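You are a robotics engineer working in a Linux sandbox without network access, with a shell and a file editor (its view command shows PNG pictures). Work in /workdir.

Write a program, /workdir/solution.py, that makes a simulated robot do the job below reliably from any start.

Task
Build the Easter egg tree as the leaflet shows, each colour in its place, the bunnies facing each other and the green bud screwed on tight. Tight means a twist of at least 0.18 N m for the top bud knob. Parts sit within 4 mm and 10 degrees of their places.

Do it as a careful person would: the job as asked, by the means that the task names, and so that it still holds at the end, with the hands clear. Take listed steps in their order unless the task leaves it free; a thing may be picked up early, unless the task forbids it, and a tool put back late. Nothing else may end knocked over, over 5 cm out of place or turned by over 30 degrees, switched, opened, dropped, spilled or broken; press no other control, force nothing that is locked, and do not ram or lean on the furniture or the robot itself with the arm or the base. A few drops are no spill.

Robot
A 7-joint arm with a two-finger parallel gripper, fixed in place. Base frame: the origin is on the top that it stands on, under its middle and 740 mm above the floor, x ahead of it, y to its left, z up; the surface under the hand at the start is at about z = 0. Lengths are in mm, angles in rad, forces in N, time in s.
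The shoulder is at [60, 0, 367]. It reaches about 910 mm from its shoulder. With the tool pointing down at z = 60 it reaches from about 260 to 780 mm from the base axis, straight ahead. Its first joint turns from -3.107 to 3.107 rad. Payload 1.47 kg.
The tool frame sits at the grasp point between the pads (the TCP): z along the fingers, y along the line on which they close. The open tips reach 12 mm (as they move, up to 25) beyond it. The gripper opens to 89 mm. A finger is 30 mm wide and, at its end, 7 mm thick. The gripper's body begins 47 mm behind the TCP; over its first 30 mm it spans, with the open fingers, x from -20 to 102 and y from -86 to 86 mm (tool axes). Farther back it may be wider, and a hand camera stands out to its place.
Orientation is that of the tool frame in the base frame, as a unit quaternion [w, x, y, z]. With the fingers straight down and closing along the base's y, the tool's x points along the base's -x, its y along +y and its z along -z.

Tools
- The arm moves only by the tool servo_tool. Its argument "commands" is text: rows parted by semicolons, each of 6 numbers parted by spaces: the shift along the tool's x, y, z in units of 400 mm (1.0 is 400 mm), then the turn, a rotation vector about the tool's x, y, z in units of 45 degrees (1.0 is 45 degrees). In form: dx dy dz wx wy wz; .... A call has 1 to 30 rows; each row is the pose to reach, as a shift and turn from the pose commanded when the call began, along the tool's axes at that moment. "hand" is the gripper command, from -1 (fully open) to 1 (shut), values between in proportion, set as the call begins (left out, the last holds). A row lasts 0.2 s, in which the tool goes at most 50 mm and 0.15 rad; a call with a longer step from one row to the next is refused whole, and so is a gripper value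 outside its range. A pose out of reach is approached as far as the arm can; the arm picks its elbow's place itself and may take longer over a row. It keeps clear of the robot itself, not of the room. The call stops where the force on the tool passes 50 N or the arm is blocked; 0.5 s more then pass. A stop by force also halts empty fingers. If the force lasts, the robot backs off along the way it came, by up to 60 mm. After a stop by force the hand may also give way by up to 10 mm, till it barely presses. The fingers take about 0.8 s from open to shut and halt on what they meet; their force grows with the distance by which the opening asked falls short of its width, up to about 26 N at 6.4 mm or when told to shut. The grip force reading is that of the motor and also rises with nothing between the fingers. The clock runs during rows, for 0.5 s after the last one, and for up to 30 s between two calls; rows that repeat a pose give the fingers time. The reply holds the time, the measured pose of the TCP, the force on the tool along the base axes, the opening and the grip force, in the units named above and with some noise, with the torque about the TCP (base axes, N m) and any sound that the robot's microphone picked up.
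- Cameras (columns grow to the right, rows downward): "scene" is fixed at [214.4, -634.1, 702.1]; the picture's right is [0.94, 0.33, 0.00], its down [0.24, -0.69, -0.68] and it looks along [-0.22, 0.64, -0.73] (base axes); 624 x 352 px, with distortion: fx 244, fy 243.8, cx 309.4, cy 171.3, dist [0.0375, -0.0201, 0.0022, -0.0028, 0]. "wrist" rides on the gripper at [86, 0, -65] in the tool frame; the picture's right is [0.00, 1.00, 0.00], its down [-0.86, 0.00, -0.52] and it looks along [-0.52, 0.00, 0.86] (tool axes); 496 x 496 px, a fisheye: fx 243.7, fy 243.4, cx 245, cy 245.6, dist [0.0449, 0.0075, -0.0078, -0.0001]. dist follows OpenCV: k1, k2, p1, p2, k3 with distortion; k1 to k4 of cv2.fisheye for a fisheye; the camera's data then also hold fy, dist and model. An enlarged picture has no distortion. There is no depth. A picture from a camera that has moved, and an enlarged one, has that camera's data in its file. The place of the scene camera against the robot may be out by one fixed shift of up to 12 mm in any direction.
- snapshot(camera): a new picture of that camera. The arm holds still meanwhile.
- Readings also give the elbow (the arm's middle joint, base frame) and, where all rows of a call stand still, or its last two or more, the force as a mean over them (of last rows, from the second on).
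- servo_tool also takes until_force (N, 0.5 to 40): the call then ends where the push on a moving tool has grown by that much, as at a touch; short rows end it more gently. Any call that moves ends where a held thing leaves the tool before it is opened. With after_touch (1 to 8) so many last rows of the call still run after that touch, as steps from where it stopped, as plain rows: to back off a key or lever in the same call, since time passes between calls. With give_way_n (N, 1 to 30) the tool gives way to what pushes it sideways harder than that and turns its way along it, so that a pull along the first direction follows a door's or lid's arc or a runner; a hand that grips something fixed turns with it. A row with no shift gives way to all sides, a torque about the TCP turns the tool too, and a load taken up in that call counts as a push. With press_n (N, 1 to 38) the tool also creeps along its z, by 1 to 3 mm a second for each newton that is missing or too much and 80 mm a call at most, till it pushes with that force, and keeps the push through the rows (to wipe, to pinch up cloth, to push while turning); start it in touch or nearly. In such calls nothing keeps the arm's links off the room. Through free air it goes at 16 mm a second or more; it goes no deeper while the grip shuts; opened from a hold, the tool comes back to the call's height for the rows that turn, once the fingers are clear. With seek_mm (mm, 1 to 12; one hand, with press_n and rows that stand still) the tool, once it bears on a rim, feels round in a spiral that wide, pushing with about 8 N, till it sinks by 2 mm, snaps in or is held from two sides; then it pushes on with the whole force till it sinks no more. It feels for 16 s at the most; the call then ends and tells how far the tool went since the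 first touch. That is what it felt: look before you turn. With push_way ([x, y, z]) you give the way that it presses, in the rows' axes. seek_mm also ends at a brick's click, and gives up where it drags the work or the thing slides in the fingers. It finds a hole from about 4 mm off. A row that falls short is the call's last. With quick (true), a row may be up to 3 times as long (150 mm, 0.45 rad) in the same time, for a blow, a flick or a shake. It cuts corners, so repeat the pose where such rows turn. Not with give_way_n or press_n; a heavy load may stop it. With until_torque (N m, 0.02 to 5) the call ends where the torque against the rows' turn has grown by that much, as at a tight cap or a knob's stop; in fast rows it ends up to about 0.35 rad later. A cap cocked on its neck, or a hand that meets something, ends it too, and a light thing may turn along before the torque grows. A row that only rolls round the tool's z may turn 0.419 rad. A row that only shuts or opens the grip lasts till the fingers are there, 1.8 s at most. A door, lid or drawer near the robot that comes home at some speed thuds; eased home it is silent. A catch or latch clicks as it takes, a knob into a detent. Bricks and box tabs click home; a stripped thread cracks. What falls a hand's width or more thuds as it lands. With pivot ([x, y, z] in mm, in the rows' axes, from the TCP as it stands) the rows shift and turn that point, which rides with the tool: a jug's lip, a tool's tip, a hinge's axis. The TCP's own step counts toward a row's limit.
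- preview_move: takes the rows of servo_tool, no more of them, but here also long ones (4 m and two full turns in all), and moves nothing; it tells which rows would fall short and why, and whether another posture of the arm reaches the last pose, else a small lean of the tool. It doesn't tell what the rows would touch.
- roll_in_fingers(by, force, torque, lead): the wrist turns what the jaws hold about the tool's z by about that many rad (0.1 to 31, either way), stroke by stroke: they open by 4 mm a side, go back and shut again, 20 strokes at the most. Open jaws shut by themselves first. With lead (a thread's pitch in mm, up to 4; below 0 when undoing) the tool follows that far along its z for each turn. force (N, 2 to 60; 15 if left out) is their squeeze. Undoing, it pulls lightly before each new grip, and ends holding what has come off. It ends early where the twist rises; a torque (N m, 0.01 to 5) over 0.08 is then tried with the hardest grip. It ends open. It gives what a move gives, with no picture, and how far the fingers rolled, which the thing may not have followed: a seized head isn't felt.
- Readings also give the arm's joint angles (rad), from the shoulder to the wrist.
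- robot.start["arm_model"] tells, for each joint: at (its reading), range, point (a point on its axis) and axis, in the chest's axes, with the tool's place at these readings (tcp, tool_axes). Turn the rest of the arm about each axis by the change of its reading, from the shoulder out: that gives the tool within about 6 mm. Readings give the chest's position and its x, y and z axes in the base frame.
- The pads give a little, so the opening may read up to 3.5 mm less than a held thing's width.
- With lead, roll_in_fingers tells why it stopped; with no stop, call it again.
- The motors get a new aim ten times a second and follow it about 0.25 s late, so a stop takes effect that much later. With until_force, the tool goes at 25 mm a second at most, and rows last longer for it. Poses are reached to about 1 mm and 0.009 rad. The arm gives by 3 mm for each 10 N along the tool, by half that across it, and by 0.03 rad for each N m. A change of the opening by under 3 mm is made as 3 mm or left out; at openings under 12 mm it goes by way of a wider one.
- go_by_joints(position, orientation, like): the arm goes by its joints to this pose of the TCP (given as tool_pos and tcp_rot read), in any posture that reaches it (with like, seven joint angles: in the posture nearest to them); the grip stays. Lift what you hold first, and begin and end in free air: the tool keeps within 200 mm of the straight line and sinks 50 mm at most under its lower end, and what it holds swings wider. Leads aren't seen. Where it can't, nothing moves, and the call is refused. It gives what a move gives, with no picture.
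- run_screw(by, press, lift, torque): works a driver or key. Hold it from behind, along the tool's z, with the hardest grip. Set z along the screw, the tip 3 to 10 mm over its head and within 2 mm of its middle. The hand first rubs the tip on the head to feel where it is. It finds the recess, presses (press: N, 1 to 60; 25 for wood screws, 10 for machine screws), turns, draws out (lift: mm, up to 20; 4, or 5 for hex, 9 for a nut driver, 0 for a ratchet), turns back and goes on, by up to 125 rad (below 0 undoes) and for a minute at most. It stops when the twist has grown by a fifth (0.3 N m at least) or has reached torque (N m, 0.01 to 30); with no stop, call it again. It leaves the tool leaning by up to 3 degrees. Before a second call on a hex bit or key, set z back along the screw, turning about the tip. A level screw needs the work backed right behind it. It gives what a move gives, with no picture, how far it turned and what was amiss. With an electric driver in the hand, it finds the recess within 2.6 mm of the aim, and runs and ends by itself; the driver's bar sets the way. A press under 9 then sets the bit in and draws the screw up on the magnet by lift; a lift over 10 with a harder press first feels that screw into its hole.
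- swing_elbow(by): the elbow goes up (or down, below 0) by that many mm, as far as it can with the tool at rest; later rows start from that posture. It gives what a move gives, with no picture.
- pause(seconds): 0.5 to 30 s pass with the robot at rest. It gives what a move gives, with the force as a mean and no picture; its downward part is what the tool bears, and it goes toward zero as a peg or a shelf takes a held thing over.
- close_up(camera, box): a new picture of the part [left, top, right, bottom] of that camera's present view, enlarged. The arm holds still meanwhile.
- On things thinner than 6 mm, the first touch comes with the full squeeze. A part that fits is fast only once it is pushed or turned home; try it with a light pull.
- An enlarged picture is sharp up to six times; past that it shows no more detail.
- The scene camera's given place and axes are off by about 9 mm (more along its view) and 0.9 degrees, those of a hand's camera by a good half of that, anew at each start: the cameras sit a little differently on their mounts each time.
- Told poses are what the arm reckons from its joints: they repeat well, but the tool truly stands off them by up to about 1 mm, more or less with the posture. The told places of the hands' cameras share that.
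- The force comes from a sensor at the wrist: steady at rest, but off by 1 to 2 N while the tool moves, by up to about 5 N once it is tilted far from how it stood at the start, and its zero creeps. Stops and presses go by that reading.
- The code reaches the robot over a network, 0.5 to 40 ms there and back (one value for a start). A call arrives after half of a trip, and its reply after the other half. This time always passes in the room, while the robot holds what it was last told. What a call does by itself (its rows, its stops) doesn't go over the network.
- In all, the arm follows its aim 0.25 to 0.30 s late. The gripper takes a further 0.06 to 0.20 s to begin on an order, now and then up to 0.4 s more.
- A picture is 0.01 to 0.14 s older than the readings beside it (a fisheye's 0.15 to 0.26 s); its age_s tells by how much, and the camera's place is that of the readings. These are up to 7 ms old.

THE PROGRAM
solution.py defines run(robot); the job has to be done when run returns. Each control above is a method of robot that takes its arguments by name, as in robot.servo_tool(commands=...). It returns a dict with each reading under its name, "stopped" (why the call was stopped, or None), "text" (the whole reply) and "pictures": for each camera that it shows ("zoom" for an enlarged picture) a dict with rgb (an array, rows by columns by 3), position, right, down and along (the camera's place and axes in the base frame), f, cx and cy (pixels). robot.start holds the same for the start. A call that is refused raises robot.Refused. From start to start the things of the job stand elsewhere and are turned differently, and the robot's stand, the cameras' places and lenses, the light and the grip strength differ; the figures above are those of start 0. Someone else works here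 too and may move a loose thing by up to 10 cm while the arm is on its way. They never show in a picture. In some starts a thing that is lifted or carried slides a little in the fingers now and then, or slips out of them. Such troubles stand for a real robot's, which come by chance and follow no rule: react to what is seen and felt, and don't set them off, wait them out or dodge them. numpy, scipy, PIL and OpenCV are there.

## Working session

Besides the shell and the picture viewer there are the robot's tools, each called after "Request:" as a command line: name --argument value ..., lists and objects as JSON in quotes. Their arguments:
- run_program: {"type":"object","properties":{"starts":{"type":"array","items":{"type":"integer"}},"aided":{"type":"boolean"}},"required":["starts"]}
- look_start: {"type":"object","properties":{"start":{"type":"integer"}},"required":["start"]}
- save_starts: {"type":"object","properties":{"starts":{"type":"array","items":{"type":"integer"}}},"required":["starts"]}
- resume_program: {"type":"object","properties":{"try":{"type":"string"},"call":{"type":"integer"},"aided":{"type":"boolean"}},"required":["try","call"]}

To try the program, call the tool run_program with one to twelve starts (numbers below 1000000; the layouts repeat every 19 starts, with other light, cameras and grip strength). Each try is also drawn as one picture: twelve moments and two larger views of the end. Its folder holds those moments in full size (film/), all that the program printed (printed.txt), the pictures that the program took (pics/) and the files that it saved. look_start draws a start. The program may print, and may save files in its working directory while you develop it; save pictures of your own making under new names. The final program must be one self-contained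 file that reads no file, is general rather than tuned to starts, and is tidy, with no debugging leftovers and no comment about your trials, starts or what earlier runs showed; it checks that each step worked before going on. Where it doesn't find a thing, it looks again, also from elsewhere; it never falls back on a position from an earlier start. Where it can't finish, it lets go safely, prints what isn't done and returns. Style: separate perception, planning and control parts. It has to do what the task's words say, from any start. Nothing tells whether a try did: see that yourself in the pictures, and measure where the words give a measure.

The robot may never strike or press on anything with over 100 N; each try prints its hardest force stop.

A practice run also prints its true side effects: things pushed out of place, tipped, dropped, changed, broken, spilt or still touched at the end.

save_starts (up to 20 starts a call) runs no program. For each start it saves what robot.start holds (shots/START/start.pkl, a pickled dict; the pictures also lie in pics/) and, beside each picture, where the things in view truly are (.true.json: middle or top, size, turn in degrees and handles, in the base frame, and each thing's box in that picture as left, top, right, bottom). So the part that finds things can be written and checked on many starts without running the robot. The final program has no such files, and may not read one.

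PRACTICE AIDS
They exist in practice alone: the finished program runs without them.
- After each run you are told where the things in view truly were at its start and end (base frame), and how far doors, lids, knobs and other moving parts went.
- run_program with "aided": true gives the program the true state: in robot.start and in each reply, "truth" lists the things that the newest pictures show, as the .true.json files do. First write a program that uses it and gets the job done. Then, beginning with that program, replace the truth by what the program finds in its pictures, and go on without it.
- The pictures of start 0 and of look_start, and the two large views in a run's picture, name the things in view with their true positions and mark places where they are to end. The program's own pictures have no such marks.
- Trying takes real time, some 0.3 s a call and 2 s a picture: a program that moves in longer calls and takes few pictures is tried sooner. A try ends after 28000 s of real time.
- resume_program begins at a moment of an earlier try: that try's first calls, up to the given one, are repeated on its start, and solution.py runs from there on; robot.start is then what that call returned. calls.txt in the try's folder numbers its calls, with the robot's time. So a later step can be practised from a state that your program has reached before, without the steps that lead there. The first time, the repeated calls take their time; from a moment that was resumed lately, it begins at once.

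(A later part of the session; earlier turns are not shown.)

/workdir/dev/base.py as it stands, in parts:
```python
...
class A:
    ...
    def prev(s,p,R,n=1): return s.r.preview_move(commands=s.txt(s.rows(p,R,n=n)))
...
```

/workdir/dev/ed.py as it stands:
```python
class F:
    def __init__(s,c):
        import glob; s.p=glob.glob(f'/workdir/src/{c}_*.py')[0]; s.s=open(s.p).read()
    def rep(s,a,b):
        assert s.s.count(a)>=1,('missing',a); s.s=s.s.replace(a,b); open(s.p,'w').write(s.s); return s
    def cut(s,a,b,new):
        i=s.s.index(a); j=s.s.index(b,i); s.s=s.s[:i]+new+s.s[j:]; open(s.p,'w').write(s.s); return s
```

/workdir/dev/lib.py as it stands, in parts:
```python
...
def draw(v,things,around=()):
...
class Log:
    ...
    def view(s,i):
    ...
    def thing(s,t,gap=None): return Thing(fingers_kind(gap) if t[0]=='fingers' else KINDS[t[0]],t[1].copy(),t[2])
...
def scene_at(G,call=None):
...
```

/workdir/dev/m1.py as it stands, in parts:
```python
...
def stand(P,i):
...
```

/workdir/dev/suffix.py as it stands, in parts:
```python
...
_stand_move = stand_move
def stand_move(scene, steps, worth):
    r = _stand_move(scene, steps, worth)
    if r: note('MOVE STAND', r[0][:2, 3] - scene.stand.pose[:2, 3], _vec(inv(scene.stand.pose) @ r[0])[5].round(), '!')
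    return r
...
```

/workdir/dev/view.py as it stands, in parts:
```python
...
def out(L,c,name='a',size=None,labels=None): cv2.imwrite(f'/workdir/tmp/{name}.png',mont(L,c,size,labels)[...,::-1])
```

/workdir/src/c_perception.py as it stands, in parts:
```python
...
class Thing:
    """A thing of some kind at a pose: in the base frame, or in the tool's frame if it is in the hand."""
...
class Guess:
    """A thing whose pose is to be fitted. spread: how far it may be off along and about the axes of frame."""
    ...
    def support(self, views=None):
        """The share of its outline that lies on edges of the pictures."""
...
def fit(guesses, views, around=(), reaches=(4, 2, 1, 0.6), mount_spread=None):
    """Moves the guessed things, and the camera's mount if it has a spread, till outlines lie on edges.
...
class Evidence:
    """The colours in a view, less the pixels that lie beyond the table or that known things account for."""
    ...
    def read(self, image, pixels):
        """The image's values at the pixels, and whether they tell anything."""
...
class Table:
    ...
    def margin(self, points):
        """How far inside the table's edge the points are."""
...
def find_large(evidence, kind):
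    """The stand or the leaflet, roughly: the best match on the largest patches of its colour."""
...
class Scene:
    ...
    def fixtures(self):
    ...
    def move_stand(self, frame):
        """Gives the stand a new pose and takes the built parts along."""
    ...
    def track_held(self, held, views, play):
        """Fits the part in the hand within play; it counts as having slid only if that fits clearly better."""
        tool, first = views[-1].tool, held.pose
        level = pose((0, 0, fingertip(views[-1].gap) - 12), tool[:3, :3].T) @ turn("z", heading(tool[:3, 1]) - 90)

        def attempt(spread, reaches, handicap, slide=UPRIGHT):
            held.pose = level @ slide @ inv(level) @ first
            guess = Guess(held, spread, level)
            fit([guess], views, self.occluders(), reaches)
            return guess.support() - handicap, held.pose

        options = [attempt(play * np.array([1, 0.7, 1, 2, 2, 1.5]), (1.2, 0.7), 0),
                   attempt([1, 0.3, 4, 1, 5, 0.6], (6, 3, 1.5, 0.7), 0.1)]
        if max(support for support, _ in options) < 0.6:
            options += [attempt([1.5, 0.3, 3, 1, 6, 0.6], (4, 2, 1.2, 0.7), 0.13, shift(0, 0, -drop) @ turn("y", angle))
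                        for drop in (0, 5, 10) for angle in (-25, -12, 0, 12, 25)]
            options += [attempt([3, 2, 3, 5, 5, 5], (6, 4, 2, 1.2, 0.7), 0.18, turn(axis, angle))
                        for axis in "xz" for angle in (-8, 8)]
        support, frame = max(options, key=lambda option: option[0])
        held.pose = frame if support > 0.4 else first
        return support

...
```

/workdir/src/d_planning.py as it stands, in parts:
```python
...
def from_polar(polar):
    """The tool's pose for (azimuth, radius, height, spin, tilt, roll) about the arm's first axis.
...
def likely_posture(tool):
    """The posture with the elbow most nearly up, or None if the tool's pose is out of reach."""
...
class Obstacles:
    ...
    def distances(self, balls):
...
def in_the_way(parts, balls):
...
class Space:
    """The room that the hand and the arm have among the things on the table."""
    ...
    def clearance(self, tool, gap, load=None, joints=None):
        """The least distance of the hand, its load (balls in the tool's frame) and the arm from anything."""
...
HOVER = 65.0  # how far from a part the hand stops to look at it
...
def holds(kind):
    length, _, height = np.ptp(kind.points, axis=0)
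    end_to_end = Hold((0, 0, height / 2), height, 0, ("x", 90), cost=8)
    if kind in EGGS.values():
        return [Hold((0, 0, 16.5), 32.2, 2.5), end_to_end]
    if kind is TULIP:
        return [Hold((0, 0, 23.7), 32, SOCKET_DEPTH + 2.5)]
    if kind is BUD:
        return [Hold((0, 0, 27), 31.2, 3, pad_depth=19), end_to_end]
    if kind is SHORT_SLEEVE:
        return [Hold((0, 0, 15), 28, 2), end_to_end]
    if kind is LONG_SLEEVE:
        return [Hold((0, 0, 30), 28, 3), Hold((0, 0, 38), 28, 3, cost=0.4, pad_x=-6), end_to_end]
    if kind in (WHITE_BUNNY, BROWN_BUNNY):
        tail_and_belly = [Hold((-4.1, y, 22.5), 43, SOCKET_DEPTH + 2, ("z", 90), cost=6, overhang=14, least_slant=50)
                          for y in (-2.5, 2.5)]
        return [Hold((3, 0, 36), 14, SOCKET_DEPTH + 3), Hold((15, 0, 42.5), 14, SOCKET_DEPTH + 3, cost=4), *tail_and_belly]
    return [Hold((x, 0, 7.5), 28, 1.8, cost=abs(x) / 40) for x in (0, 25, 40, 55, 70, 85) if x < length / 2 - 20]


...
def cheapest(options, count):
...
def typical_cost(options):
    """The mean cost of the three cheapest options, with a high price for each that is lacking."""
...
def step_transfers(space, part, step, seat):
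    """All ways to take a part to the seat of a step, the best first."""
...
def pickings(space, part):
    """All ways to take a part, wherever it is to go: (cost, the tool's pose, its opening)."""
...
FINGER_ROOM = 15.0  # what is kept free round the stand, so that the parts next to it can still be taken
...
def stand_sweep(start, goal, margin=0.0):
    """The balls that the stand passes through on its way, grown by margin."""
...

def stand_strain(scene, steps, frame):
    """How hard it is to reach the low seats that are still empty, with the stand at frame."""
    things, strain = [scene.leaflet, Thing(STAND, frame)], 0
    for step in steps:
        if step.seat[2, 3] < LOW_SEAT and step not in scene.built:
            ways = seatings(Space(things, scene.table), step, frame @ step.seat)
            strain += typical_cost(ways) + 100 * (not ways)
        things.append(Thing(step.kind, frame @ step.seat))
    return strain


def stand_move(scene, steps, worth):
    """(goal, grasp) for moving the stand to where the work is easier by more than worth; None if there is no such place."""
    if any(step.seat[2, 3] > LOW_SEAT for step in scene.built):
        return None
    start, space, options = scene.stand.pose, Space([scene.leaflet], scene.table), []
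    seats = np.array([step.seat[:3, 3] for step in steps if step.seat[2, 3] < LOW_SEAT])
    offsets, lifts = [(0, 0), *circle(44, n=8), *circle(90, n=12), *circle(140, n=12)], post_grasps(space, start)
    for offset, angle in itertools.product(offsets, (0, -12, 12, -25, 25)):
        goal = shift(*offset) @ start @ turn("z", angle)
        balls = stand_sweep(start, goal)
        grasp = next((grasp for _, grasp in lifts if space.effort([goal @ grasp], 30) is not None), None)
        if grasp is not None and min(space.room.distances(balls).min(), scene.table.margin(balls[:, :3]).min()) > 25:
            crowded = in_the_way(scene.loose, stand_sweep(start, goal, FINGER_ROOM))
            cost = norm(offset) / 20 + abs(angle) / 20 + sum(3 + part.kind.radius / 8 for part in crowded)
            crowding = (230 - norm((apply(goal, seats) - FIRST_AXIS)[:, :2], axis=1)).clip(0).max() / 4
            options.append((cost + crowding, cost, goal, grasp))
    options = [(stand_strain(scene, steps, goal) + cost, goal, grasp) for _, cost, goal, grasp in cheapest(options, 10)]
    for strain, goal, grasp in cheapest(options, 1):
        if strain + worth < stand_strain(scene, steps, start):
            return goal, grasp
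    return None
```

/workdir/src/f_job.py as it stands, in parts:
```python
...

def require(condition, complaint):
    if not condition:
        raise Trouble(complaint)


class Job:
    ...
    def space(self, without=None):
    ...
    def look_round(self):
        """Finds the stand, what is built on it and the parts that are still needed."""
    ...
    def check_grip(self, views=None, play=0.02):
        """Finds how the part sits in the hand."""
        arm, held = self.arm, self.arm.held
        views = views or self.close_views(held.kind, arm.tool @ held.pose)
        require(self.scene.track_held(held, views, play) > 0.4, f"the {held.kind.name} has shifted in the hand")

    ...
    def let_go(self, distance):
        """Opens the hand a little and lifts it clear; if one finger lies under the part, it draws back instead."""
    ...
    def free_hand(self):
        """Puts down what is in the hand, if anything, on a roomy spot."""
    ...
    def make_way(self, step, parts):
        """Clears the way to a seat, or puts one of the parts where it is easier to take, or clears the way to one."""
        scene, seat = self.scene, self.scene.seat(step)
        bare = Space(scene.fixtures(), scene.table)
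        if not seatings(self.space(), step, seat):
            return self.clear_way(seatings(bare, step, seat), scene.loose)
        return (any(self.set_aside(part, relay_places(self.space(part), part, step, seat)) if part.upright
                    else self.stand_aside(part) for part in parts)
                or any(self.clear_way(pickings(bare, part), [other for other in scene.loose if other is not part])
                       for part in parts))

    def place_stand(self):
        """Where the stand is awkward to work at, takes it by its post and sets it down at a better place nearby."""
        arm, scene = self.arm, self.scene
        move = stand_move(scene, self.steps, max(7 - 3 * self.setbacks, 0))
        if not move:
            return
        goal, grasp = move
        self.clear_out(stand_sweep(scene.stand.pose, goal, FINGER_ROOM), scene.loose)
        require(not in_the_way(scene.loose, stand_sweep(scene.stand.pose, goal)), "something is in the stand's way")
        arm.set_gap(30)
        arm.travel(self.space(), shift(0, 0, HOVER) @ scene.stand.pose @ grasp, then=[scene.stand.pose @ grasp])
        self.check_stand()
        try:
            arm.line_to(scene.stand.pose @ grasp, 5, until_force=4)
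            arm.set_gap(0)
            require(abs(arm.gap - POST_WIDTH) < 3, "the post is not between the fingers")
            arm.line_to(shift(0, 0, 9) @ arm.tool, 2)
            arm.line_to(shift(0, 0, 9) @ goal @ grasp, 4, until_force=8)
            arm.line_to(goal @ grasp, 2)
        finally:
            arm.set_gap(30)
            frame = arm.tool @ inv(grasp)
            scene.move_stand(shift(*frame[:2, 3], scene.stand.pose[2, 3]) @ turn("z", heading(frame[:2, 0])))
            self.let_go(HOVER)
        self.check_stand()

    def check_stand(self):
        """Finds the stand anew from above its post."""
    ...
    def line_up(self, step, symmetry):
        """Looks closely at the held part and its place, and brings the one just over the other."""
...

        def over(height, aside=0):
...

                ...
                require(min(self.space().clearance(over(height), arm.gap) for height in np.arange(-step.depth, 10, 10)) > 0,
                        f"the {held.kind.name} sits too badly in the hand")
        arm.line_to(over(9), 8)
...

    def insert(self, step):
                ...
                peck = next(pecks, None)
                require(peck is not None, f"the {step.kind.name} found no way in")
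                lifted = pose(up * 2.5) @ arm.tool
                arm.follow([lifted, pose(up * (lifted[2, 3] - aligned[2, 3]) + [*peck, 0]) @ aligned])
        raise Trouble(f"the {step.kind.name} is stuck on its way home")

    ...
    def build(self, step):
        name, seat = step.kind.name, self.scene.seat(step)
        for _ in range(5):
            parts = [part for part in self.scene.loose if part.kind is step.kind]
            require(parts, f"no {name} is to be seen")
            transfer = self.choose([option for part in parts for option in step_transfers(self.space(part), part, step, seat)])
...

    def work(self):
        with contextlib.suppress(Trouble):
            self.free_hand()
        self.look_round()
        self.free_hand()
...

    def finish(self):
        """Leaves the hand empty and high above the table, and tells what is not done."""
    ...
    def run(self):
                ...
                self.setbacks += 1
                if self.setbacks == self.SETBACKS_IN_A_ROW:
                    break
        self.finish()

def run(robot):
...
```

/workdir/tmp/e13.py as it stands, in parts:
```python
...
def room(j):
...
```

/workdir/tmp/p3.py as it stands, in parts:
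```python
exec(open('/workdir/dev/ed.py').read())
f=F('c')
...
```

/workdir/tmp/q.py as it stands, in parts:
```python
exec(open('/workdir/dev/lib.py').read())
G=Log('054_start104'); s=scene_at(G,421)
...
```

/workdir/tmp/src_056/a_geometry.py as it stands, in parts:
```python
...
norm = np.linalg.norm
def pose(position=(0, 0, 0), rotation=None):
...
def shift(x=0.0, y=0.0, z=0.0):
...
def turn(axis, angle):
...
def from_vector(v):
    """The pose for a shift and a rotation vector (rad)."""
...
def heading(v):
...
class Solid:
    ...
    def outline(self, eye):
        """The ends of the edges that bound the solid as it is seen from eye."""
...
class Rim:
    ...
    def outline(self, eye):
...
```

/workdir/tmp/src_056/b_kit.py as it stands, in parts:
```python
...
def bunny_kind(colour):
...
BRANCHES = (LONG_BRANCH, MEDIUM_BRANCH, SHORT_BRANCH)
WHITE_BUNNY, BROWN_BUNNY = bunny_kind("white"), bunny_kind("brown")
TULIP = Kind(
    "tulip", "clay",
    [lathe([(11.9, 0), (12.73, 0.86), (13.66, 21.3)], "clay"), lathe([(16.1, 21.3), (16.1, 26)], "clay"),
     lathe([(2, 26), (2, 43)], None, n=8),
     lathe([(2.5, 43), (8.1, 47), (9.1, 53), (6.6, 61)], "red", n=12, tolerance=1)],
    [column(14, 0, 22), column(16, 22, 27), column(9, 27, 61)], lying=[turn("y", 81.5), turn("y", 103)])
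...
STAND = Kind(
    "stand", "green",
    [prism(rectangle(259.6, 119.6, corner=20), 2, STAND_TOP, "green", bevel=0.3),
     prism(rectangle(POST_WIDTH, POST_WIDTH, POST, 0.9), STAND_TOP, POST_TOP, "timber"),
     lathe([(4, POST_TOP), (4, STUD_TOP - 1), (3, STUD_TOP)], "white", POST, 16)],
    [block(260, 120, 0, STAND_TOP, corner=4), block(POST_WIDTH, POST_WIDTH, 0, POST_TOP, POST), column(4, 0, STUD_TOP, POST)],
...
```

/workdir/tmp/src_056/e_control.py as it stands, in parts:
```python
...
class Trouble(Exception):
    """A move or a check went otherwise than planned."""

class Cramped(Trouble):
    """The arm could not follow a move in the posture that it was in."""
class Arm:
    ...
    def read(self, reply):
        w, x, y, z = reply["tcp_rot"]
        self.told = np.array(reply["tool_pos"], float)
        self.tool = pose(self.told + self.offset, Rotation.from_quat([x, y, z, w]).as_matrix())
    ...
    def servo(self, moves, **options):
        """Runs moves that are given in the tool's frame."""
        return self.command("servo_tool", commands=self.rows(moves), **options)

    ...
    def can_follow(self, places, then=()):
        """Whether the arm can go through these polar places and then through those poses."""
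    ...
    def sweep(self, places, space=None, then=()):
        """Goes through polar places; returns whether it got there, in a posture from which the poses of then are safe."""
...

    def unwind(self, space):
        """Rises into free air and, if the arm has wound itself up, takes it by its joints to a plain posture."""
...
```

View /workdir/tmp/a.png

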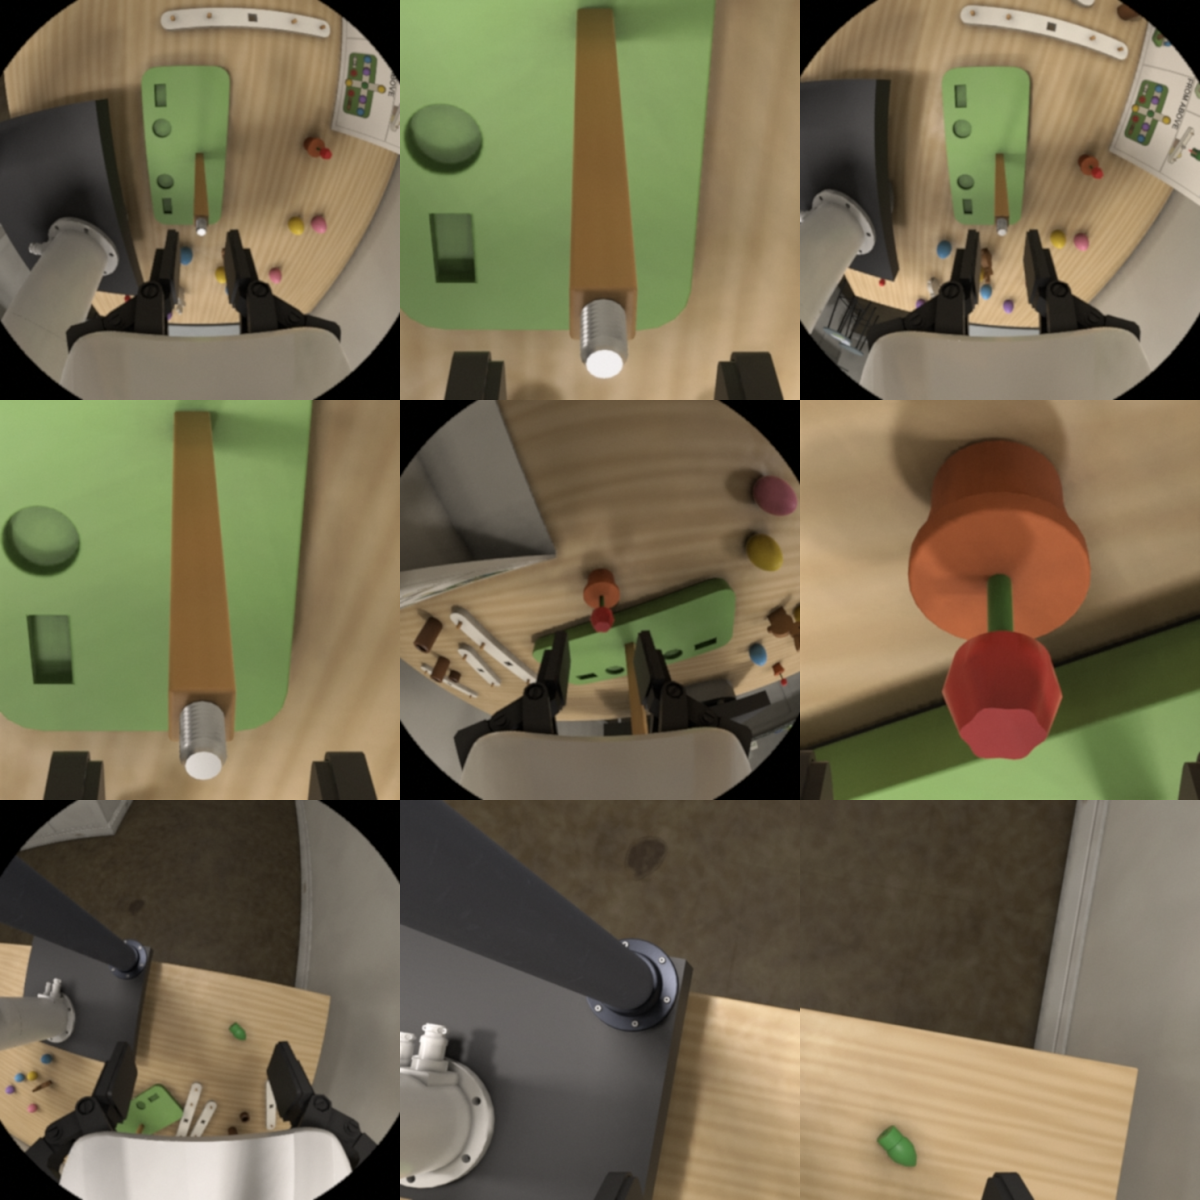

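```bash
cd /workdir; cat > tmp/q2.py <<'E'
exec(open('/workdir/dev/lib.py').read())
G=Log('057_start112'); s=scene_at(G,139)
I=[i for i,p in enumerate(G.L['pics']) if p['call'] in (147,148)]
V=[G.view(i) for i in I]
ev=[Evidence(V[0],[s.base],s.table)]
st=find_large(ev,STAND); print(st and st.pose)
best=[]
for dx in (60,80,100):
  for dy in (-40,0,40):
    for a in (-15,0,15):
        g=Guess(Thing(STAND,shift(dx,dy,0)@s.stand.pose@turn('z',a)),[20,20,1,.1,.1,10]); fit([g],V[:1],[s.base],(20,12,8,5,3,2)); best.append((g.support(),g.thing.pose))
best.sort(key=lambda b:-b[0])
for b in best[:3]: print(b[0],b[1][:3,3],heading(b[1][:2,0]))
out([draw(V[0],[Thing(STAND,best[0][1])]),draw(V[0],[s.stand])],2,'a',600)
# clearance along call 146 and 150
for c in (146,150):
    name,kw,r,_=G.calls[c-1]; prev=[x for x in G.calls[:c-1] if 'tool_pos' in x[2]][-1][2]
    w,x,y,z=prev['tcp_rot']; T=pose(prev['tool_pos'],Rotation.from_quat([x,y,z,w]).as_matrix())
    rows=np.array([[float(v) for v in row.split()] for row in kw['commands'].split(';')])*np.repeat([400,np.pi/4],3)
    for fr,nm in ((s.stand.pose,'old'),(best[0][1],'new')):
        sp=Space([Thing(STAND,fr)],s.table); print(c,nm,[round(sp.clearance(T@from_vector(v),45,joints=likely_posture(T@from_vector(v)))) for v in rows])
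    print(r['text'][-300:])
E
python3 tmp/q2.py; grep -l "not where\|something new\|has moved" runs/0[45]*/printed.txt | xargs grep -H "not where\|something new\|has moved" | cut -c1-120 | tail -30
```

```text
[[ -0.22  -0.98   0.   327.3 ]
 [  0.98  -0.22   0.   128.88]
 [  0.     0.     1.    -2.  ]
 [  0.     0.     0.     1.  ]]
0.9264705882352942 [331.77 129.37  -0.33] -77.66573143783839
0.9191176470588235 [331.74 129.36  -0.34] -77.66324873563445
0.9191176470588235 [331.76 129.36  -0.34] -77.66631958694964
146 old [55, 55, 55, 55, 55, 55, 55, 55, 55, 55, 55, 55, 55, 55, 55, 55, 55, 55, 55, 55]
146 new [55, 55, 55, 55, 55, 55, 55, 46, 40, 40, 42, 48, 54, 55, 52, 47, 46, 46, 46, 46]
-0.08, 0.06, 0.02]
finger_gap: 44.7
grip_force: 0.0
joint angles: [0.243, 0.351, 0.075, 2.302, 0.14, 0.667, 0.457]
elbow: [203.9, 40.0, 624.0]
joints allow a turn about the tool's z of: [3.142, -4.363]
chest position: [0.2, -0.0, 366.9]
chest axes: [[1.0, 0.0, 0.0], [0.0, 1.0, 0.0], [0.0, 0.0, 1.0]]
150 old [55, 55, 55, 53, 53, 47, 45, 46, 51, 53, 55, 55, 55, 55, 55, 55, 55, 55, 55, 55, 55, 55]
150 new [47, 47, 23, 6, 6, 9, -3, -5, -6, -1, 9, 25, 43, 55, 55, 55, 55, 55, 55, 55, 55, 55]
 [0.0, 0.01, 0.0]
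finger_gap: 44.7
grip_force: 0.1
joint angles: [0.775, -0.422, 0.241, 2.697, 0.286, 0.73, -0.728]
elbow: [-0.8, -42.1, 655.0]
joints allow a turn about the tool's z of: [3.84, -3.316]
chest position: [0.2, -0.0, 366.9]
chest axes: [[1.0, 0.0, 0.0], [0.0, 1.0, 0.0], [0.0, 0.0, 1.0]]
runs/040_start6/printed.txt:Setback: something new lies near the white bunny.
runs/040_start6/printed.txt:Setback: something new lies near the brown bunny.
runs/040_start6/printed.txt:Setback: the brown bunny is not where it was.
runs/040_start6/printed.txt:Setback: the brown bunny is not where it was.
runs/040_start6/printed.txt:Setback: the brown bunny is not where it was.
runs/045_start8/printed.txt:Setback: the branch is not where it was.
runs/049_start10/printed.txt:Setback: the long sleeve has moved.
runs/049_start12/printed.txt:Setback: the stand is not where it should be.
runs/050_start12/printed.txt:Setback: the purple egg is not where it was.
runs/050_start13/printed.txt:Setback: the yellow egg is not where it was.
runs/050_start16/printed.txt:Setback: the pink egg is not where it was.
runs/052_start1/printed.txt:Setback: the pink egg is not where it was.
runs/052_start6/printed.txt:Setback: the stand is not where it was.
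runs/053_start4/printed.txt:Setback: the pink egg is not where it was.
runs/054_start103/printed.txt:Setback: the medium branch has moved.
runs/054_start104/printed.txt:Setback: the long branch has moved.
runs/055_start109/printed.txt:Setback: the tulip is not where it was.
runs/056_start104/printed.txt:Setback: the long branch is not where it was.
runs/057_start112/printed.txt:Setback: something new lies near the tulip.
```

View /workdir/tmp/a.png

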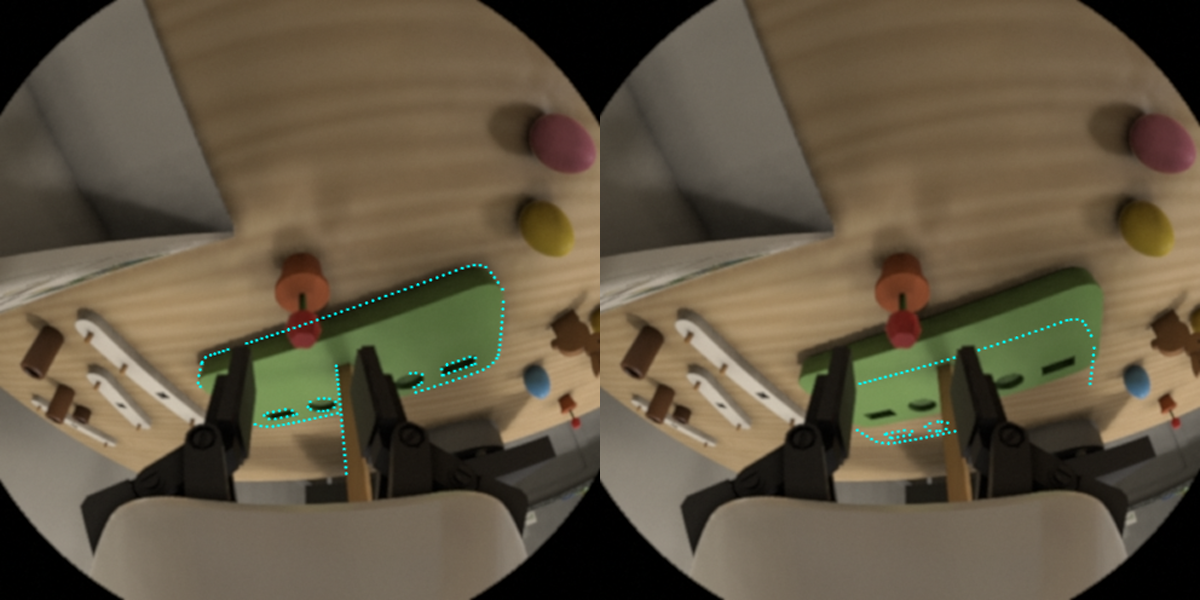

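```bash
cd /workdir; grep -B4 -A3 "the stand is not where" runs/052_start6/notes.txt runs/049_start12/notes.txt -h | cut -c1-150; grep -h "BUILT\|LOOKED\|TROUBLE" runs/052_start6/notes.txt | cut -c1-100 | head -12; sed -n '/^\[32[0-9]\] BUILT white/,/TROUBLE/p' runs/057_start113/notes.txt | cut -c1-150 | head -40
```

```text
[117] taken gap 32.0 
[122]  #57 attempt tulip [-0. -0. -0. -0.  0. -0.] s0.91 
[122]  #58 attempt tulip [ 0.1 -0.1 -0.2 -0.1  0.2 -0. ] s0.92 
[122]  #59 track_stand stand [ 0.9 -0.6 -0.3  0.  -0.   0.2] s0.09 !
[123] TROUBLE in build the stand is not where it was
[127]  #60 attempt tulip [ 0.  0.  0.  0. -0. -0.] s0.94 
[127]  #61 attempt tulip [ 0.   0.   0.1 -0.1  0.3 -0. ] s0.95 
[130] feel 2.5 True [  60.3 -403.6   38.2] [ 0.2 -0.6  0.1] 
--
[98]  #47 confirm yellow egg [0.4 0.2 0.2 5.  4.4 0.8] s0.66 !
[98] LOOKED mount [ 3.5 -2.3 -5.1  0.1 -0.1 -0.1] found 19 of 19 ['bud']
[98] MOVE STAND [44.  0.] 0.0 !
[103]  #54 track_stand stand [-1.1  1.6 -0.  -0.   0.  -1.6] s0.06 !
[103] TROUBLE in place_stand the stand is not where it should be
[108] swing_elbow None [ 12.1 342.3 396.5]  
[125] swing_elbow None [368.3 164.7 400.2]  
[136] swing_elbow None [ 387.9 -119.1  401.2]  
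[101] LOOKED mount [-2.7  2.1  3.2 -0.1 -0.  -0.2] found 19 of 19 ['bud']
[123] TROUBLE in build the stand is not where it was
[185] LOOKED mount [-2.7  2.1  3.2 -0.1 -0.  -0.2] found 19 of 19 ['bud']
[247] BUILT tulip 
[285] BUILT tulip 
[322] BUILT white bunny 
[357] BUILT brown bunny 
[398] BUILT short sleeve 
[444] BUILT long branch 
[482] BUILT pink egg 
[515] BUILT pink egg 
[549] BUILT blue egg 
[325] BUILT white bunny 
[328] swing_elbow None [363.8 162.2 379.8]  
[330] plan brown bunny  c7.4 hold (3, 0, 36) [-37 329  48 -33  25] [-28 185  63 117  25] 
[336]  #184 locate brown bunny [ 0.1 -0.1  0.  -0.  -0.1 -0.3] s0.86 
[342]  #185 locate brown bunny [ 0.1 -0.2  0.4 -0.1 -0.1  0.1] s0.91 
[345]  #186 attempt brown bunny [ 0.3  0.  -0.1  0.1  0.4 -0.1] s0.98 
[345]  #187 attempt brown bunny [ 0.5  0.  -0.7  0.2  0.6 -0.1] s0.98 
[345] taken gap 14.4 
[348] swing_elbow None [236.3 -99.3  98.7]  
[350] swing_elbow None [223.1 -87.9  99.6]  
[353]  #188 attempt brown bunny [ 0. -0.  0.  0.  0.  0.] s0.93 
[353]  #189 attempt brown bunny [ 0.7 -0.  -3.3  0.3  3.4 -0. ] s0.97 
[353]  #190 track_stand stand [ 0.5 -0.3 -0.2 -0.  -0.  -0. ] s0.98 
[356]  #191 attempt brown bunny [ 0. -0.  0.  0.  0.  0.] s0.93 
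[356]  #192 attempt brown bunny [ 0.7 -0.  -3.3  0.3  3.3 -0. ] s0.98 
[356]  #193 track_stand stand [-0.1 -0.  -0.  -0.   0.  -0. ] s0.98 
[361] feel 3 True [223.3 -87.9  72.3] [-0.7, -0.1, 0.0] 
[362] feel 5 True [223.1 -87.9  67.5] [-0.7, -0.1, 0.7] 
[364] feel 5 True [224.  -88.2  67.2] [-0.8, 0.1, 1.0] 
[366] feel 5 True [224.2 -87.9  67.3] [-1.0, -1.1, 0.8] 
[368] feel 5 True [223.1 -87.5  67.1] [-1.4, -2.5, 0.7] 
[370] feel 5 True [222.5 -87.4  67.2] [0.5, -2.6, 1.0] 
[372] feel 5 True [222.6 -88.3  67.2] [-0.6, -0.9, 1.0] 
[374] feel 5 True [223.6 -87.6  67.4] [-0.6, -0.1, 0.5] 
[376] feel 5 True [224.8 -87.9  67.3] [-1.3, 0.1, 0.9] 
[378] feel 5 True [224.6 -87.5  69.6] [-1.0, -0.4, 0.1] 
[380] feel 5 True [224.6 -87.5  70.9] [-2.4, -2.2, 0.1] 
[382] feel 5 True [223.  -83.8  73.7] [-0.5, -0.1, 0.9] 
[384] feel 5 True [221.9 -86.6  74.9] [-0.4, 0.0, 0.7] 
[386] feel 5 True [221.6 -87.7  75.1] [-0.6, -0.1, 1.1] 
[388] feel 5 True [222.2 -89.   74.7] [-0.5, 0.0, 0.5] 
[390] feel 5 True [222.5 -89.4  74.6] [-0.4, -0.1, 0.7] 
[392] feel 5 True [224.1 -89.6  74.6] [-0.5, 0.5, 0.9] 
[394] feel 5 True [224.5 -88.9  67.3] [-0.9, 0.2, 1.1] 
[394] TROUBLE in insert the brown bunny found no way in
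```

```bash
cd /workdir; cat > tmp/q3.py <<'E'
import glob,re,numpy as np
for f in sorted(glob.glob('runs/05[0-7]_*/notes.txt')):
    L=open(f).read().split('\n'); i=0; o=[]
    P=re.compile(r'\[(\d+)\]  #\d+ attempt (.*) \[(.*)\] s([\d.]+)')
    while i<len(L)-1:
        a,b=P.match(L[i]),P.match(L[i+1])
        if a and b:
            s0,s1=float(a[4]),float(b[4]); d=np.array(b[3].split(),float)
            if 0.025<s1-s0<0.105 and s1-s0>0.4*(1-s0) and (abs(d[:3]).max()>1 or abs(d[3:]).max()>2):
                nxt=next((l for l in L[i:] if ' home ' in l or 'TROUBLE' in l or 'PUT' in l),'')
                o.append(f'  [{a[1]}] {a[2]} {s0}->{s1} {d[[0,2,4]]} | {nxt[:60]}')
            while i<len(L) and P.match(L[i]): i+=1
        else: i+=1
    if o: print(f.split('/')[1]); print('\n'.join(o))
E
python3 tmp/q3.py | head -70
```

```text
050_start12
  [368] long branch 0.87->0.94 [-3.1  0.2 -0.4] | [384] home [ 0.4 -0.1  0.6] 
  [711] long sleeve 0.86->0.92 [ 1.3 -0.6  2.6] | [727] home [-0.4 -0.2  1.4] 
050_start13
  [189] white bunny 0.89->0.94 [-0.7  1.3 -0.3] | [211] home [-0.8 -0.4  0.3] 
  [403] pink egg 0.86->0.92 [-0.7  0.2 -3.8] | [409] home [ 0.7  0.8 -4.7] 
  [697] yellow egg 0.94->0.97 [-0.4  0.2 -2.4] | [703] home [ 0.8 -0.3 -2.2] 
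050_start17
  [216] white bunny 0.89->0.96 [-1.5  0.6 -1.6] | [224] home [-0.5  0.   1. ] 
  [219] white bunny 0.9->0.98 [-1.9  0.9 -1.9] | [224] home [-0.5  0.   1. ] 
050_start8
  [399] pink egg 0.86->0.93 [-0.7  0.3 -4.8] | [402] home [ 0.4  0.4 -2.7] 
  [430] blue egg 0.96->0.99 [-0.  -0.1 -2.2] | [439] home [-0.7 -0.1 -3.7] 
050_start9
  [188] white bunny 0.82->0.9 [-0.9  1.8 -4.1] | [202] home [-0.3  0.1  2.8] 
  [616] yellow egg 0.95->0.99 [-0.5  0.1 -3.1] | [620] home [-0.7  0.4 -1.7] 
  [683] long sleeve 0.88->0.94 [ 2.3 -1.2  4. ] | [693] home [-0.2  0.2 -0. ] 
052_start1
  [437] brown bunny 0.93->0.97 [-0.8  1.2 -1.9] | [455] home [-0.6  0.   0.5] 
  [440] brown bunny 0.93->0.98 [-0.5  0.5 -2.3] | [455] home [-0.6  0.   0.5] 
  [696] pink egg 0.93->0.96 [-0.6  0.2 -2.6] | [705] home [ 0.9  0.3 -4. ] 
  [930] yellow egg 0.88->0.97 [-0.6  0.1 -6.2] | [937] home [ 1.8  0.3 -6.3] 
  [933] yellow egg 0.91->0.97 [ 0.  -0.1 -2.1] | [937] home [ 1.8  0.3 -6.3] 
  [1161] purple egg 0.97->1.0 [-0.1 -0.1 -2.8] | [1179] home [ 0.7 -0.2  1.7] 
  [1164] purple egg 0.9->0.96 [-0.2  0.1 -5.2] | [1179] home [ 0.7 -0.2  1.7] 
052_start16
  [351] long branch 0.85->0.95 [-2.7  0.2 -0.3] | [369] home [ 0.7 -0.3  0.2] 
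052_start18
  [224] white bunny 0.89->0.96 [-2.1  1.  -1. ] | [275] TROUBLE in insert the white bunny found no way in
  [227] white bunny 0.88->0.93 [-2.1  1.  -1. ] | [275] TROUBLE in insert the white bunny found no way in
  [370] white bunny 0.83->0.9 [-0.4  0.1  4.2] | [396] home [-0.4  0.5  1.9] 
  [676] blue egg 0.97->1.0 [-0.6  0.1 -2.6] | [686] home [ 0.6  0.4 -8.8] 
  [679] blue egg 0.97->1.0 [-0.6  0.1 -2.9] | [686] home [ 0.6  0.4 -8.8] 
  [794] yellow egg 0.96->0.99 [-0.4 -0.1 -4.1] | [803] home [-0.2 -0.2 -3.4] 
  [1042] purple egg 0.93->0.98 [-0.6  0.1 -4.3] | [1049] home [-0.1  0.1  1.4] 
052_start6
  [574] blue egg 0.95->0.99 [-0.6  0.2 -3. ] | [580] home [ 1.1 -0.  -9.1] 
052_start7
  [247] brown bunny 0.94->0.97 [-1.4  1.6 -2.5] | [253] home [ 0.4 -0.5  1.2] 
  [391] pink egg 0.95->0.98 [-0.4 -0.  -3.2] | [400] home [-0.8 -0.1 -2. ] 
  [429] pink egg 0.94->0.98 [-0.2 -0.2 -3.4] | [438] home [ 0.5 -0.3 -3.2] 
  [499] blue egg 0.95->0.99 [-0.5 -0.  -3.5] | [508] home [ 0.7  0.1 -9.3] 
  [502] blue egg 0.95->0.99 [-0.6  0.  -3.7] | [508] home [ 0.7  0.1 -9.3] 
053_start0
  [186] white bunny 0.96->0.99 [-0.1  0.4 -2.9] | [203] home [-0.3  0.4  1.4] 
053_start16
  [368] long branch 0.87->0.96 [-2.7  0.2 -0.4] | [390] home [ 1.  -0.2  1.1] 
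  [636] yellow egg 0.89->0.95 [-0.7  0.  -3.4] | [645] home [-0.3  0.1 -3.5] 
053_start2
  [564] yellow egg 0.94->0.99 [-0.7  0.2 -3.3] | [571] home [-1.  -0.9 -1.3] 
  [567] yellow egg 0.96->1.0 [-0.6  0.2 -2.4] | [571] home [-1.  -0.9 -1.3] 
053_start3
  [513] blue egg 0.94->0.98 [-0.5  0.1 -2.8] | [522] home [ 1.   0.5 -9.6] 
053_start4
  [436] pink egg 0.97->1.0 [-0.7  0.1 -4.5] | [451] home [-0.5  0.  -0.8] 
  [543] pink egg 0.88->0.93 [-0.6  0.2 -2.3] | [550] home [ 1.2  0.4 -4.1] 
  [1053] purple egg 0.95->0.98 [-0.4  0.2 -3.3] | [1056] home [-0.4  0.3  1.4] 
  [1086] purple egg 0.86->0.92 [-0.4 -0.  -4.1] | [1092] home [ 1. -0.  1.] 
054_start100
  [198] white bunny 0.78->0.87 [-1.6 -0.8  3. ] | [235] TROUBLE in insert the white bunny found no way in
  [361] brown bunny 0.94->0.98 [-1.1  2.1 -3.6] | [366] home [-0.1 -0.7  1.1] 
  [440] long branch 0.88->0.94 [-3.   0.2 -0.4] | [453] home [0.2 0.2 1.1] 
  [482] pink egg 0.95->0.98 [-0.7  0.2 -4.3] | [488] home [-0.5  0.4 -1.8] 
054_start101
  [483] blue egg 0.86->0.95 [-0.6 -0.  -2.6] | [492] home [ 0.8  0.8 -7.8] 
  [486] blue egg 0.87->0.97 [-0.7  0.1 -2.8] | [492] home [ 0.8  0.8 -7.8] 
054_start103
  [244] brown bunny 0.96->0.99 [-1.   1.4 -3. ] | [261] home [ 0.2 -0.1  0.9] 
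  [703] yellow egg 0.94->0.97 [ 0.2 -0.  -2.1] | [710] home [ 1.7 -0.4 -5.8] 
  [919] bud 0.83->0.93 [-0.  -0.3  4. ] | [924] PUT DOWN bud
```

```bash
cd /workdir; for r in "052_start18 216 276" "054_start100 190 236"; do set -- $r; awk -F'[][]' -v a=$2 -v b=$3 '$2>=a && $2<=b' runs/$1/notes.txt | cut -c1-130 | head -32; echo; done
```

```text
[224]  #87 attempt white bunny [-0. -0. -0.  0.  0.  0.] s0.89 
[224]  #88 attempt white bunny [-2.1 -0.1  1.   0.2 -1.   0.1] s0.96 
[224]  #89 track_stand stand [ 0.7  0.2  0.2  0.1 -0.   0.1] s0.93 
[227]  #90 attempt white bunny [-0. -0. -0.  0.  0.  0.] s0.88 
[227]  #91 attempt white bunny [-2.1 -0.1  1.   0.2 -1.   0.1] s0.93 
[227]  #92 track_stand stand [ 0.2 -0.  -0.   0.1 -0.   0. ] s0.96 
[230] feel 3 True [227.1  92.2  70.5] [ 0.2 -0.1  0. ] 
[231] feel 5 True [227.4  91.4  69. ] [-0.2 -1.7  1.4] 
[233] feel 5 True [227.6  92.5  68.9] [-0.3 -0.1 -0.2] 
[235] feel 5 True [227.6  92.3  68.3] [-0.7 -1.4  5.2] 
[237] feel 5 True [227.3  92.2  68.4] [ 0.  -0.3 -0.4] 
[239] feel 5 True [226.3  91.1  67.9] [ 0.1 -0.4  1.5] 
[241] feel 5 True [227.5  92.2  69.5] [ 0.3 -0.2  0.3] 
[243] feel 5 True [227.1  89.6  66.3] [ 0.  -0.6  0. ] 
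[244] feel 7 True [227.3  89.5  65.9] [ 0.  -0.9 -0.6] !
[245]  #93 attempt white bunny [-1.2 -0.2  0.3  0.6  0.9 -0.3] s0.67 
[245]  #94 attempt white bunny [-2.2 -0.1  2.6  0.3  3.5 -0. ] s0.88 
[245] SLID white bunny 3.5 mm 3.5 deg s0.78
[247] feel 7 True [227.8  91.9  67.8] [-1.9 -0.1  3.2] !
[248]  #95 attempt white bunny [ 0.2 -0.1 -0.   0.  -0.2 -0.3] s0.86 
[248]  #96 attempt white bunny [ 0.4  0.   0.3  0.1 -1.7  0.1] s0.92 
[250] feel 7 True [229.1  92.6  69.6] [-1.8 -0.2  3. ] !
[251]  #97 attempt white bunny [ 0.2 -0.   0.1  0.  -0.6 -0.2] s0.87 
[251]  #98 attempt white bunny [-1.  -0.1  0.8  0.3 -4.5 -0.3] s0.91 
[253] feel 7 True [228.9  93.9  69.1] [-0.3 -0.2  0.8] !
[254]  #99 attempt white bunny [ 0.3 -0.1  0.   0.2 -0.3 -0.2] s0.89 
[254]  #100 attempt white bunny [-1.3 -0.1  0.8  0.3 -4.  -0.3] s0.90 
[256] feel 7 True [227.5  93.7  68.3] [ 0.  -0.2 -0.1] !
[257]  #101 attempt white bunny [ 0.5  0.  -0.1 -0.   0.3 -0.1] s0.93 
[257]  #102 attempt white bunny [-0.6 -0.   0.4  0.1 -1.7 -0.1] s0.93 
[259] feel 7 True [225.5  92.8  69.6] [-0.1  0.  -0.2] !
[260]  #103 attempt white bunny [-0.   0.  -0.   0.   0.1  0. ] s0.88 

[195]  #91 attempt white bunny [-0. -0.  0. -0. -0.  0.] s0.83 
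[195]  #92 attempt white bunny [-1.  -0.1  0.7  0.  -1.5  0.1] s0.83 
[195]  #93 track_stand stand [ 0.4 -0.  -0.1 -0.  -0.   0. ] s0.99 
[198]  #94 attempt white bunny [-0. -0.  0. -0.  0.  0.] s0.78 
[198]  #95 attempt white bunny [-1.6 -0.1 -0.8  0.9  3.   0.4] s0.87 
[198]  #96 track_stand stand [-0.1 -0.  -0.   0.  -0.1 -0. ] s0.99 
[202] feel 3 True [255.8 205.2  69.8] [0.8, 0.8, 0.7] 
[203] feel 5 True [255.6 205.   69.7] [0.6, 0.3, 0.5] 
[205] feel 5 True [256.6 205.2  69.7] [-0.3, 0.5, 0.7] 
[207] feel 5 True [256.4 205.3  69.7] [0.0, -0.3, 0.5] 
[209] feel 5 True [255.4 204.9  69.4] [0.6, -0.3, 0.6] 
[211] feel 5 True [255.2 206.2  69.6] [1.3, -0.4, 0.4] 
[213] feel 5 True [255.  204.7  69.5] [1.5, 0.8, 0.5] 
[215] feel 5 True [255.4 204.4  69.4] [-0.7, 1.8, 0.7] 
[217] feel 5 True [257.1 204.7  69.6] [-2.0, 1.6, 1.0] 
[219] feel 5 True [256.7 205.7  69.5] [-1.6, -0.4, 0.3] 
[221] feel 5 True [257.2 206.2  71.1] [-1.0, -0.9, -0.4] 
[223] feel 5 True [255.1 206.2  69.5] [0.0, -1.1, 0.4] 
[225] feel 5 True [255.  206.5  71.2] [0.6, -0.9, -0.6] 
[227] feel 5 True [254.8 206.1  69.5] [2.1, 0.3, -0.2] 
[229] feel 5 True [253.3 204.2  70.6] [2.1, 1.7, -1.7] 
[231] feel 5 True [254.4 203.8  69.3] [-1.2, 2.5, 1.4] 
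[233] feel 5 True [254.8 203.4  70.5] [-1.2, 2.1, 0.8] 
[235] feel 5 True [256.7 202.8  71.9] [-3.0, 1.9, 1.1] 
[235] TROUBLE in insert the white bunny found no way in
```

```bash
cd /workdir; cat > tmp/e1.py <<'E'
exec(open('/workdir/dev/ed.py').read())
F('b').rep('''WHITE_BUNNY, BROWN_BUNNY = bunny_kind("white"), bunny_kind("brown")''','''BUNNIES = WHITE_BUNNY, BROWN_BUNNY = bunny_kind("white"), bunny_kind("brown")''')
F('c').rep('''        """Fits the part in the hand within play; it counts as having slid only if that fits clearly better."""
''','''        """Fits the part in the hand within play; it counts as having slid only if that fits clearly better.

        A bunny is seen edge on, so that a slide changes little of its outline.
        """
''').rep('''(6, 3, 1.5, 0.7), 0.1)]''','''(6, 3, 1.5, 0.7), 0.04 if held.kind in BUNNIES else 0.1)]''')
F('d').rep('''    if kind in (WHITE_BUNNY, BROWN_BUNNY):''','''    if kind in BUNNIES:''') \
.rep('''def stand_strain(scene, steps, frame):
    """How hard it is to reach the low seats that are still empty, with the stand at frame."""
    things, strain = [scene.leaflet, Thing(STAND, frame)], 0
''','''def stand_strain(scene, steps, trapped, frame):
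    """How hard it is to reach the trapped parts and the low seats that are still empty, with the stand at frame."""
    things = [scene.leaflet, Thing(STAND, frame)]
    strain = sum(typical_cost(pickings(Space(things, scene.table), part)) for part in trapped)
''').rep('''def stand_move(scene, steps, worth):''','''def stand_move(scene, steps, trapped, worth):''') \
.rep('''    start, space, options = scene.stand.pose, Space([scene.leaflet], scene.table), []
''','''    start, space, options = scene.stand.pose, Space([scene.leaflet], scene.table), []
    movable = [part for part in scene.loose if part not in trapped]
''').rep('''        if grasp is not None and min(space.room.distances(balls).min(), scene.table.margin(balls[:, :3]).min()) > 25:
            crowded = in_the_way(scene.loose, stand_sweep(start, goal, FINGER_ROOM))
''','''        room = min(space.room.distances(balls).min(), scene.table.margin(balls[:, :3]).min())
        if grasp is not None and room > 25 and not in_the_way(trapped, balls):
            crowded = in_the_way(movable, stand_sweep(start, goal, FINGER_ROOM))
''').rep('''            options.append((cost + crowding, cost, goal, grasp))
    options = [(stand_strain(scene, steps, goal) + cost, goal, grasp) for _, cost, goal, grasp in cheapest(options, 10)]
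    for strain, goal, grasp in cheapest(options, 1):
        if strain + worth < stand_strain(scene, steps, start):''','''            crowding += sum(max(0, 250 - norm((part.centre - goal[:3, 3])[:2])) / 8 for part in trapped)
            options.append((cost + crowding, cost, goal, grasp))
    options = [(stand_strain(scene, steps, trapped, goal) + cost, goal, grasp)
               for _, cost, goal, grasp in cheapest(options, 20 if trapped else 10)]
    for strain, goal, grasp in cheapest(options, 1):
        if strain + worth < stand_strain(scene, steps, trapped, start):''')
F('e').rep('''class Cramped(Trouble):''','''class Misheld(Trouble):
    """The part in the hand cannot be seated as it is held."""


class Cramped(Trouble):''').rep('''    def unwind(self, space):''','''    def rise(self, space):
        """Goes straight up as far as it can: that way is free even if things round the hand have been moved."""
        polar, places = self.polar, []
        floor = min(space.clearance(self.tool, self.gap, self.load) - 1, 8)
        for height in np.arange(polar[2] + 15, 300, 15):
            place = np.r_[polar[:2], height, polar[3:]]
            joints = likely_posture(from_polar(place))
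            if joints is None or space.clearance(from_polar(place), self.gap, self.load, joints) < floor:
                break
            places.append(place)
        highest = next((place for place in places[::-3] if self.can_follow([place])), None)
        if highest is not None:
            self.sweep([highest], space)

    def unwind(self, space):''')
F('f').rep('''def require(condition, complaint):
    if not condition:
        raise Trouble(complaint)''','''def require(condition, complaint, trouble=Trouble):
    if not condition:
        raise trouble(complaint)''') \
.rep('''f"the {held.kind.name} has shifted in the hand")''','''f"the {held.kind.name} has shifted in the hand", Misheld)''') \
.rep('''f"the {held.kind.name} sits too badly in the hand")''','''f"the {held.kind.name} sits too badly in the hand", Misheld)''') \
.rep('''f"the {step.kind.name} found no way in")''','''f"the {step.kind.name} found no way in", Misheld)''') \
.rep('''raise Trouble(f"the {step.kind.name} is stuck''','''raise Misheld(f"the {step.kind.name} is stuck''') \
.rep('''        """Clears the way to a seat, or puts one of the parts where it is easier to take, or clears the way to one."""''',
'''        """Clears the way to a seat, puts one of the parts where it is easier to take, or clears the way to one."""''') \
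.rep('''                       for part in parts))

    def place_stand(self):
        """Where the stand is awkward to work at, takes it by its post and sets it down at a better place nearby."""
        arm, scene = self.arm, self.scene
        move = stand_move(scene, self.steps, max(7 - 3 * self.setbacks, 0))
        if not move:
            return
''','''                       for part in parts)
                or self.place_stand(trapped=parts))

    def place_stand(self, trapped=()):
        """Where the stand is awkward to work at, lifts it by its post to a better place nearby; returns whether it did."""
        arm, scene = self.arm, self.scene
        move = stand_move(scene, self.steps, trapped, max(7 - 3 * self.setbacks, 0))
        if not move:
            return False
''').rep('''            self.let_go(HOVER)
        self.check_stand()
''','''            self.let_go(HOVER)
        self.check_stand()
        return True
''').rep('''        name, seat = step.kind.name, self.scene.seat(step)
        for _ in range(5):
            parts = [part for part in self.scene.loose if part.kind is step.kind]
''','''        name = step.kind.name
        for _ in range(5):
            parts, seat = [part for part in self.scene.loose if part.kind is step.kind], self.scene.seat(step)
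''').rep('''    def work(self):
        with contextlib.suppress(Trouble):
            self.free_hand()
        self.look_round()''','''    def work(self):
        self.look_round()''').rep('''                if self.setbacks == self.SETBACKS_IN_A_ROW:
                    break
''','''                self.back_off(trouble)
                if self.setbacks == self.SETBACKS_IN_A_ROW:
                    break
''').rep('''    def finish(self):''','''    def back_off(self, trouble):
        """Puts down a part that may be about to fall, and gets the hand out from among the things."""
        with contextlib.suppress(Trouble):
            if isinstance(trouble, Misheld):
                self.free_hand()
        with contextlib.suppress(Trouble):
            if self.scene.stand:
                self.arm.rise(self.space())

    def finish(self):''')
E
python3 tmp/e1.py; sed -i 's/def stand_move(scene, steps, worth):/def stand_move(scene, steps, trapped, worth):/; s/r = _stand_move(scene, steps, worth)/r = _stand_move(scene, steps, trapped, worth)/' dev/suffix.py; grep -n "stand_move\|stand_strain" dev/*.py | grep -v suffix
cat > tmp/q.py <<'E'
exec(open('/workdir/dev/lib.py').read())
G=Log('057_start112'); s=scene_at(G,299)
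p=[t for t in s.loose if t.kind is TULIP]
print(len(pickings(Space(s.fixtures(),s.table),p[0])), [round(x[0]) for x in cheapest(pickings(Space([s.leaflet],s.table),p[0]),10)])
t=time.time(); r=stand_move(s,s.steps,p,4); print(time.time()-t, r and (r[0][:2,3],heading(r[0][:2,0])))
if r:
    print([x.kind.name for x in in_the_way(s.loose,stand_sweep(s.stand.pose,r[0],15))]); s.move_stand(r[0]); st=s.steps[1] if s.steps[0] in s.built else s.steps[0]
    print([round(x.cost) for x in step_transfers(Space(s.things(p[0]),s.table),p[0],st,s.seat(st))[:5]], [round(x[0]) for x in cheapest(pickings(Space(s.things(p[0]),s.table),p[0]),10)])
E
python3 tmp/q.py
```

```text
0 [9, 9, 10, 12, 14, 15, 15, 17]
23.28927731513977 (array([329.26,  87.89]), np.float64(-55.87149272831803))
['yellow egg']
[15, 15, 16, 16, 17] [9, 10, 12, 15, 17]
```

```bash
cd /workdir; cat > dev/h_again.py <<'E'

def DEV_HOOK(job):
    job.look_round(); job.setbacks = 1; job.back_off(Trouble())
    job.steps = job.steps[:4]; job.inspect = lambda: None
    job.run()
E
python3 dev/make.py resume 057_start112 139 hook dev/h_again.py
```

```text
[96, 123, 139, 203, 236, 299, 397, 513, 613, 713, 828, 927, 929]
```

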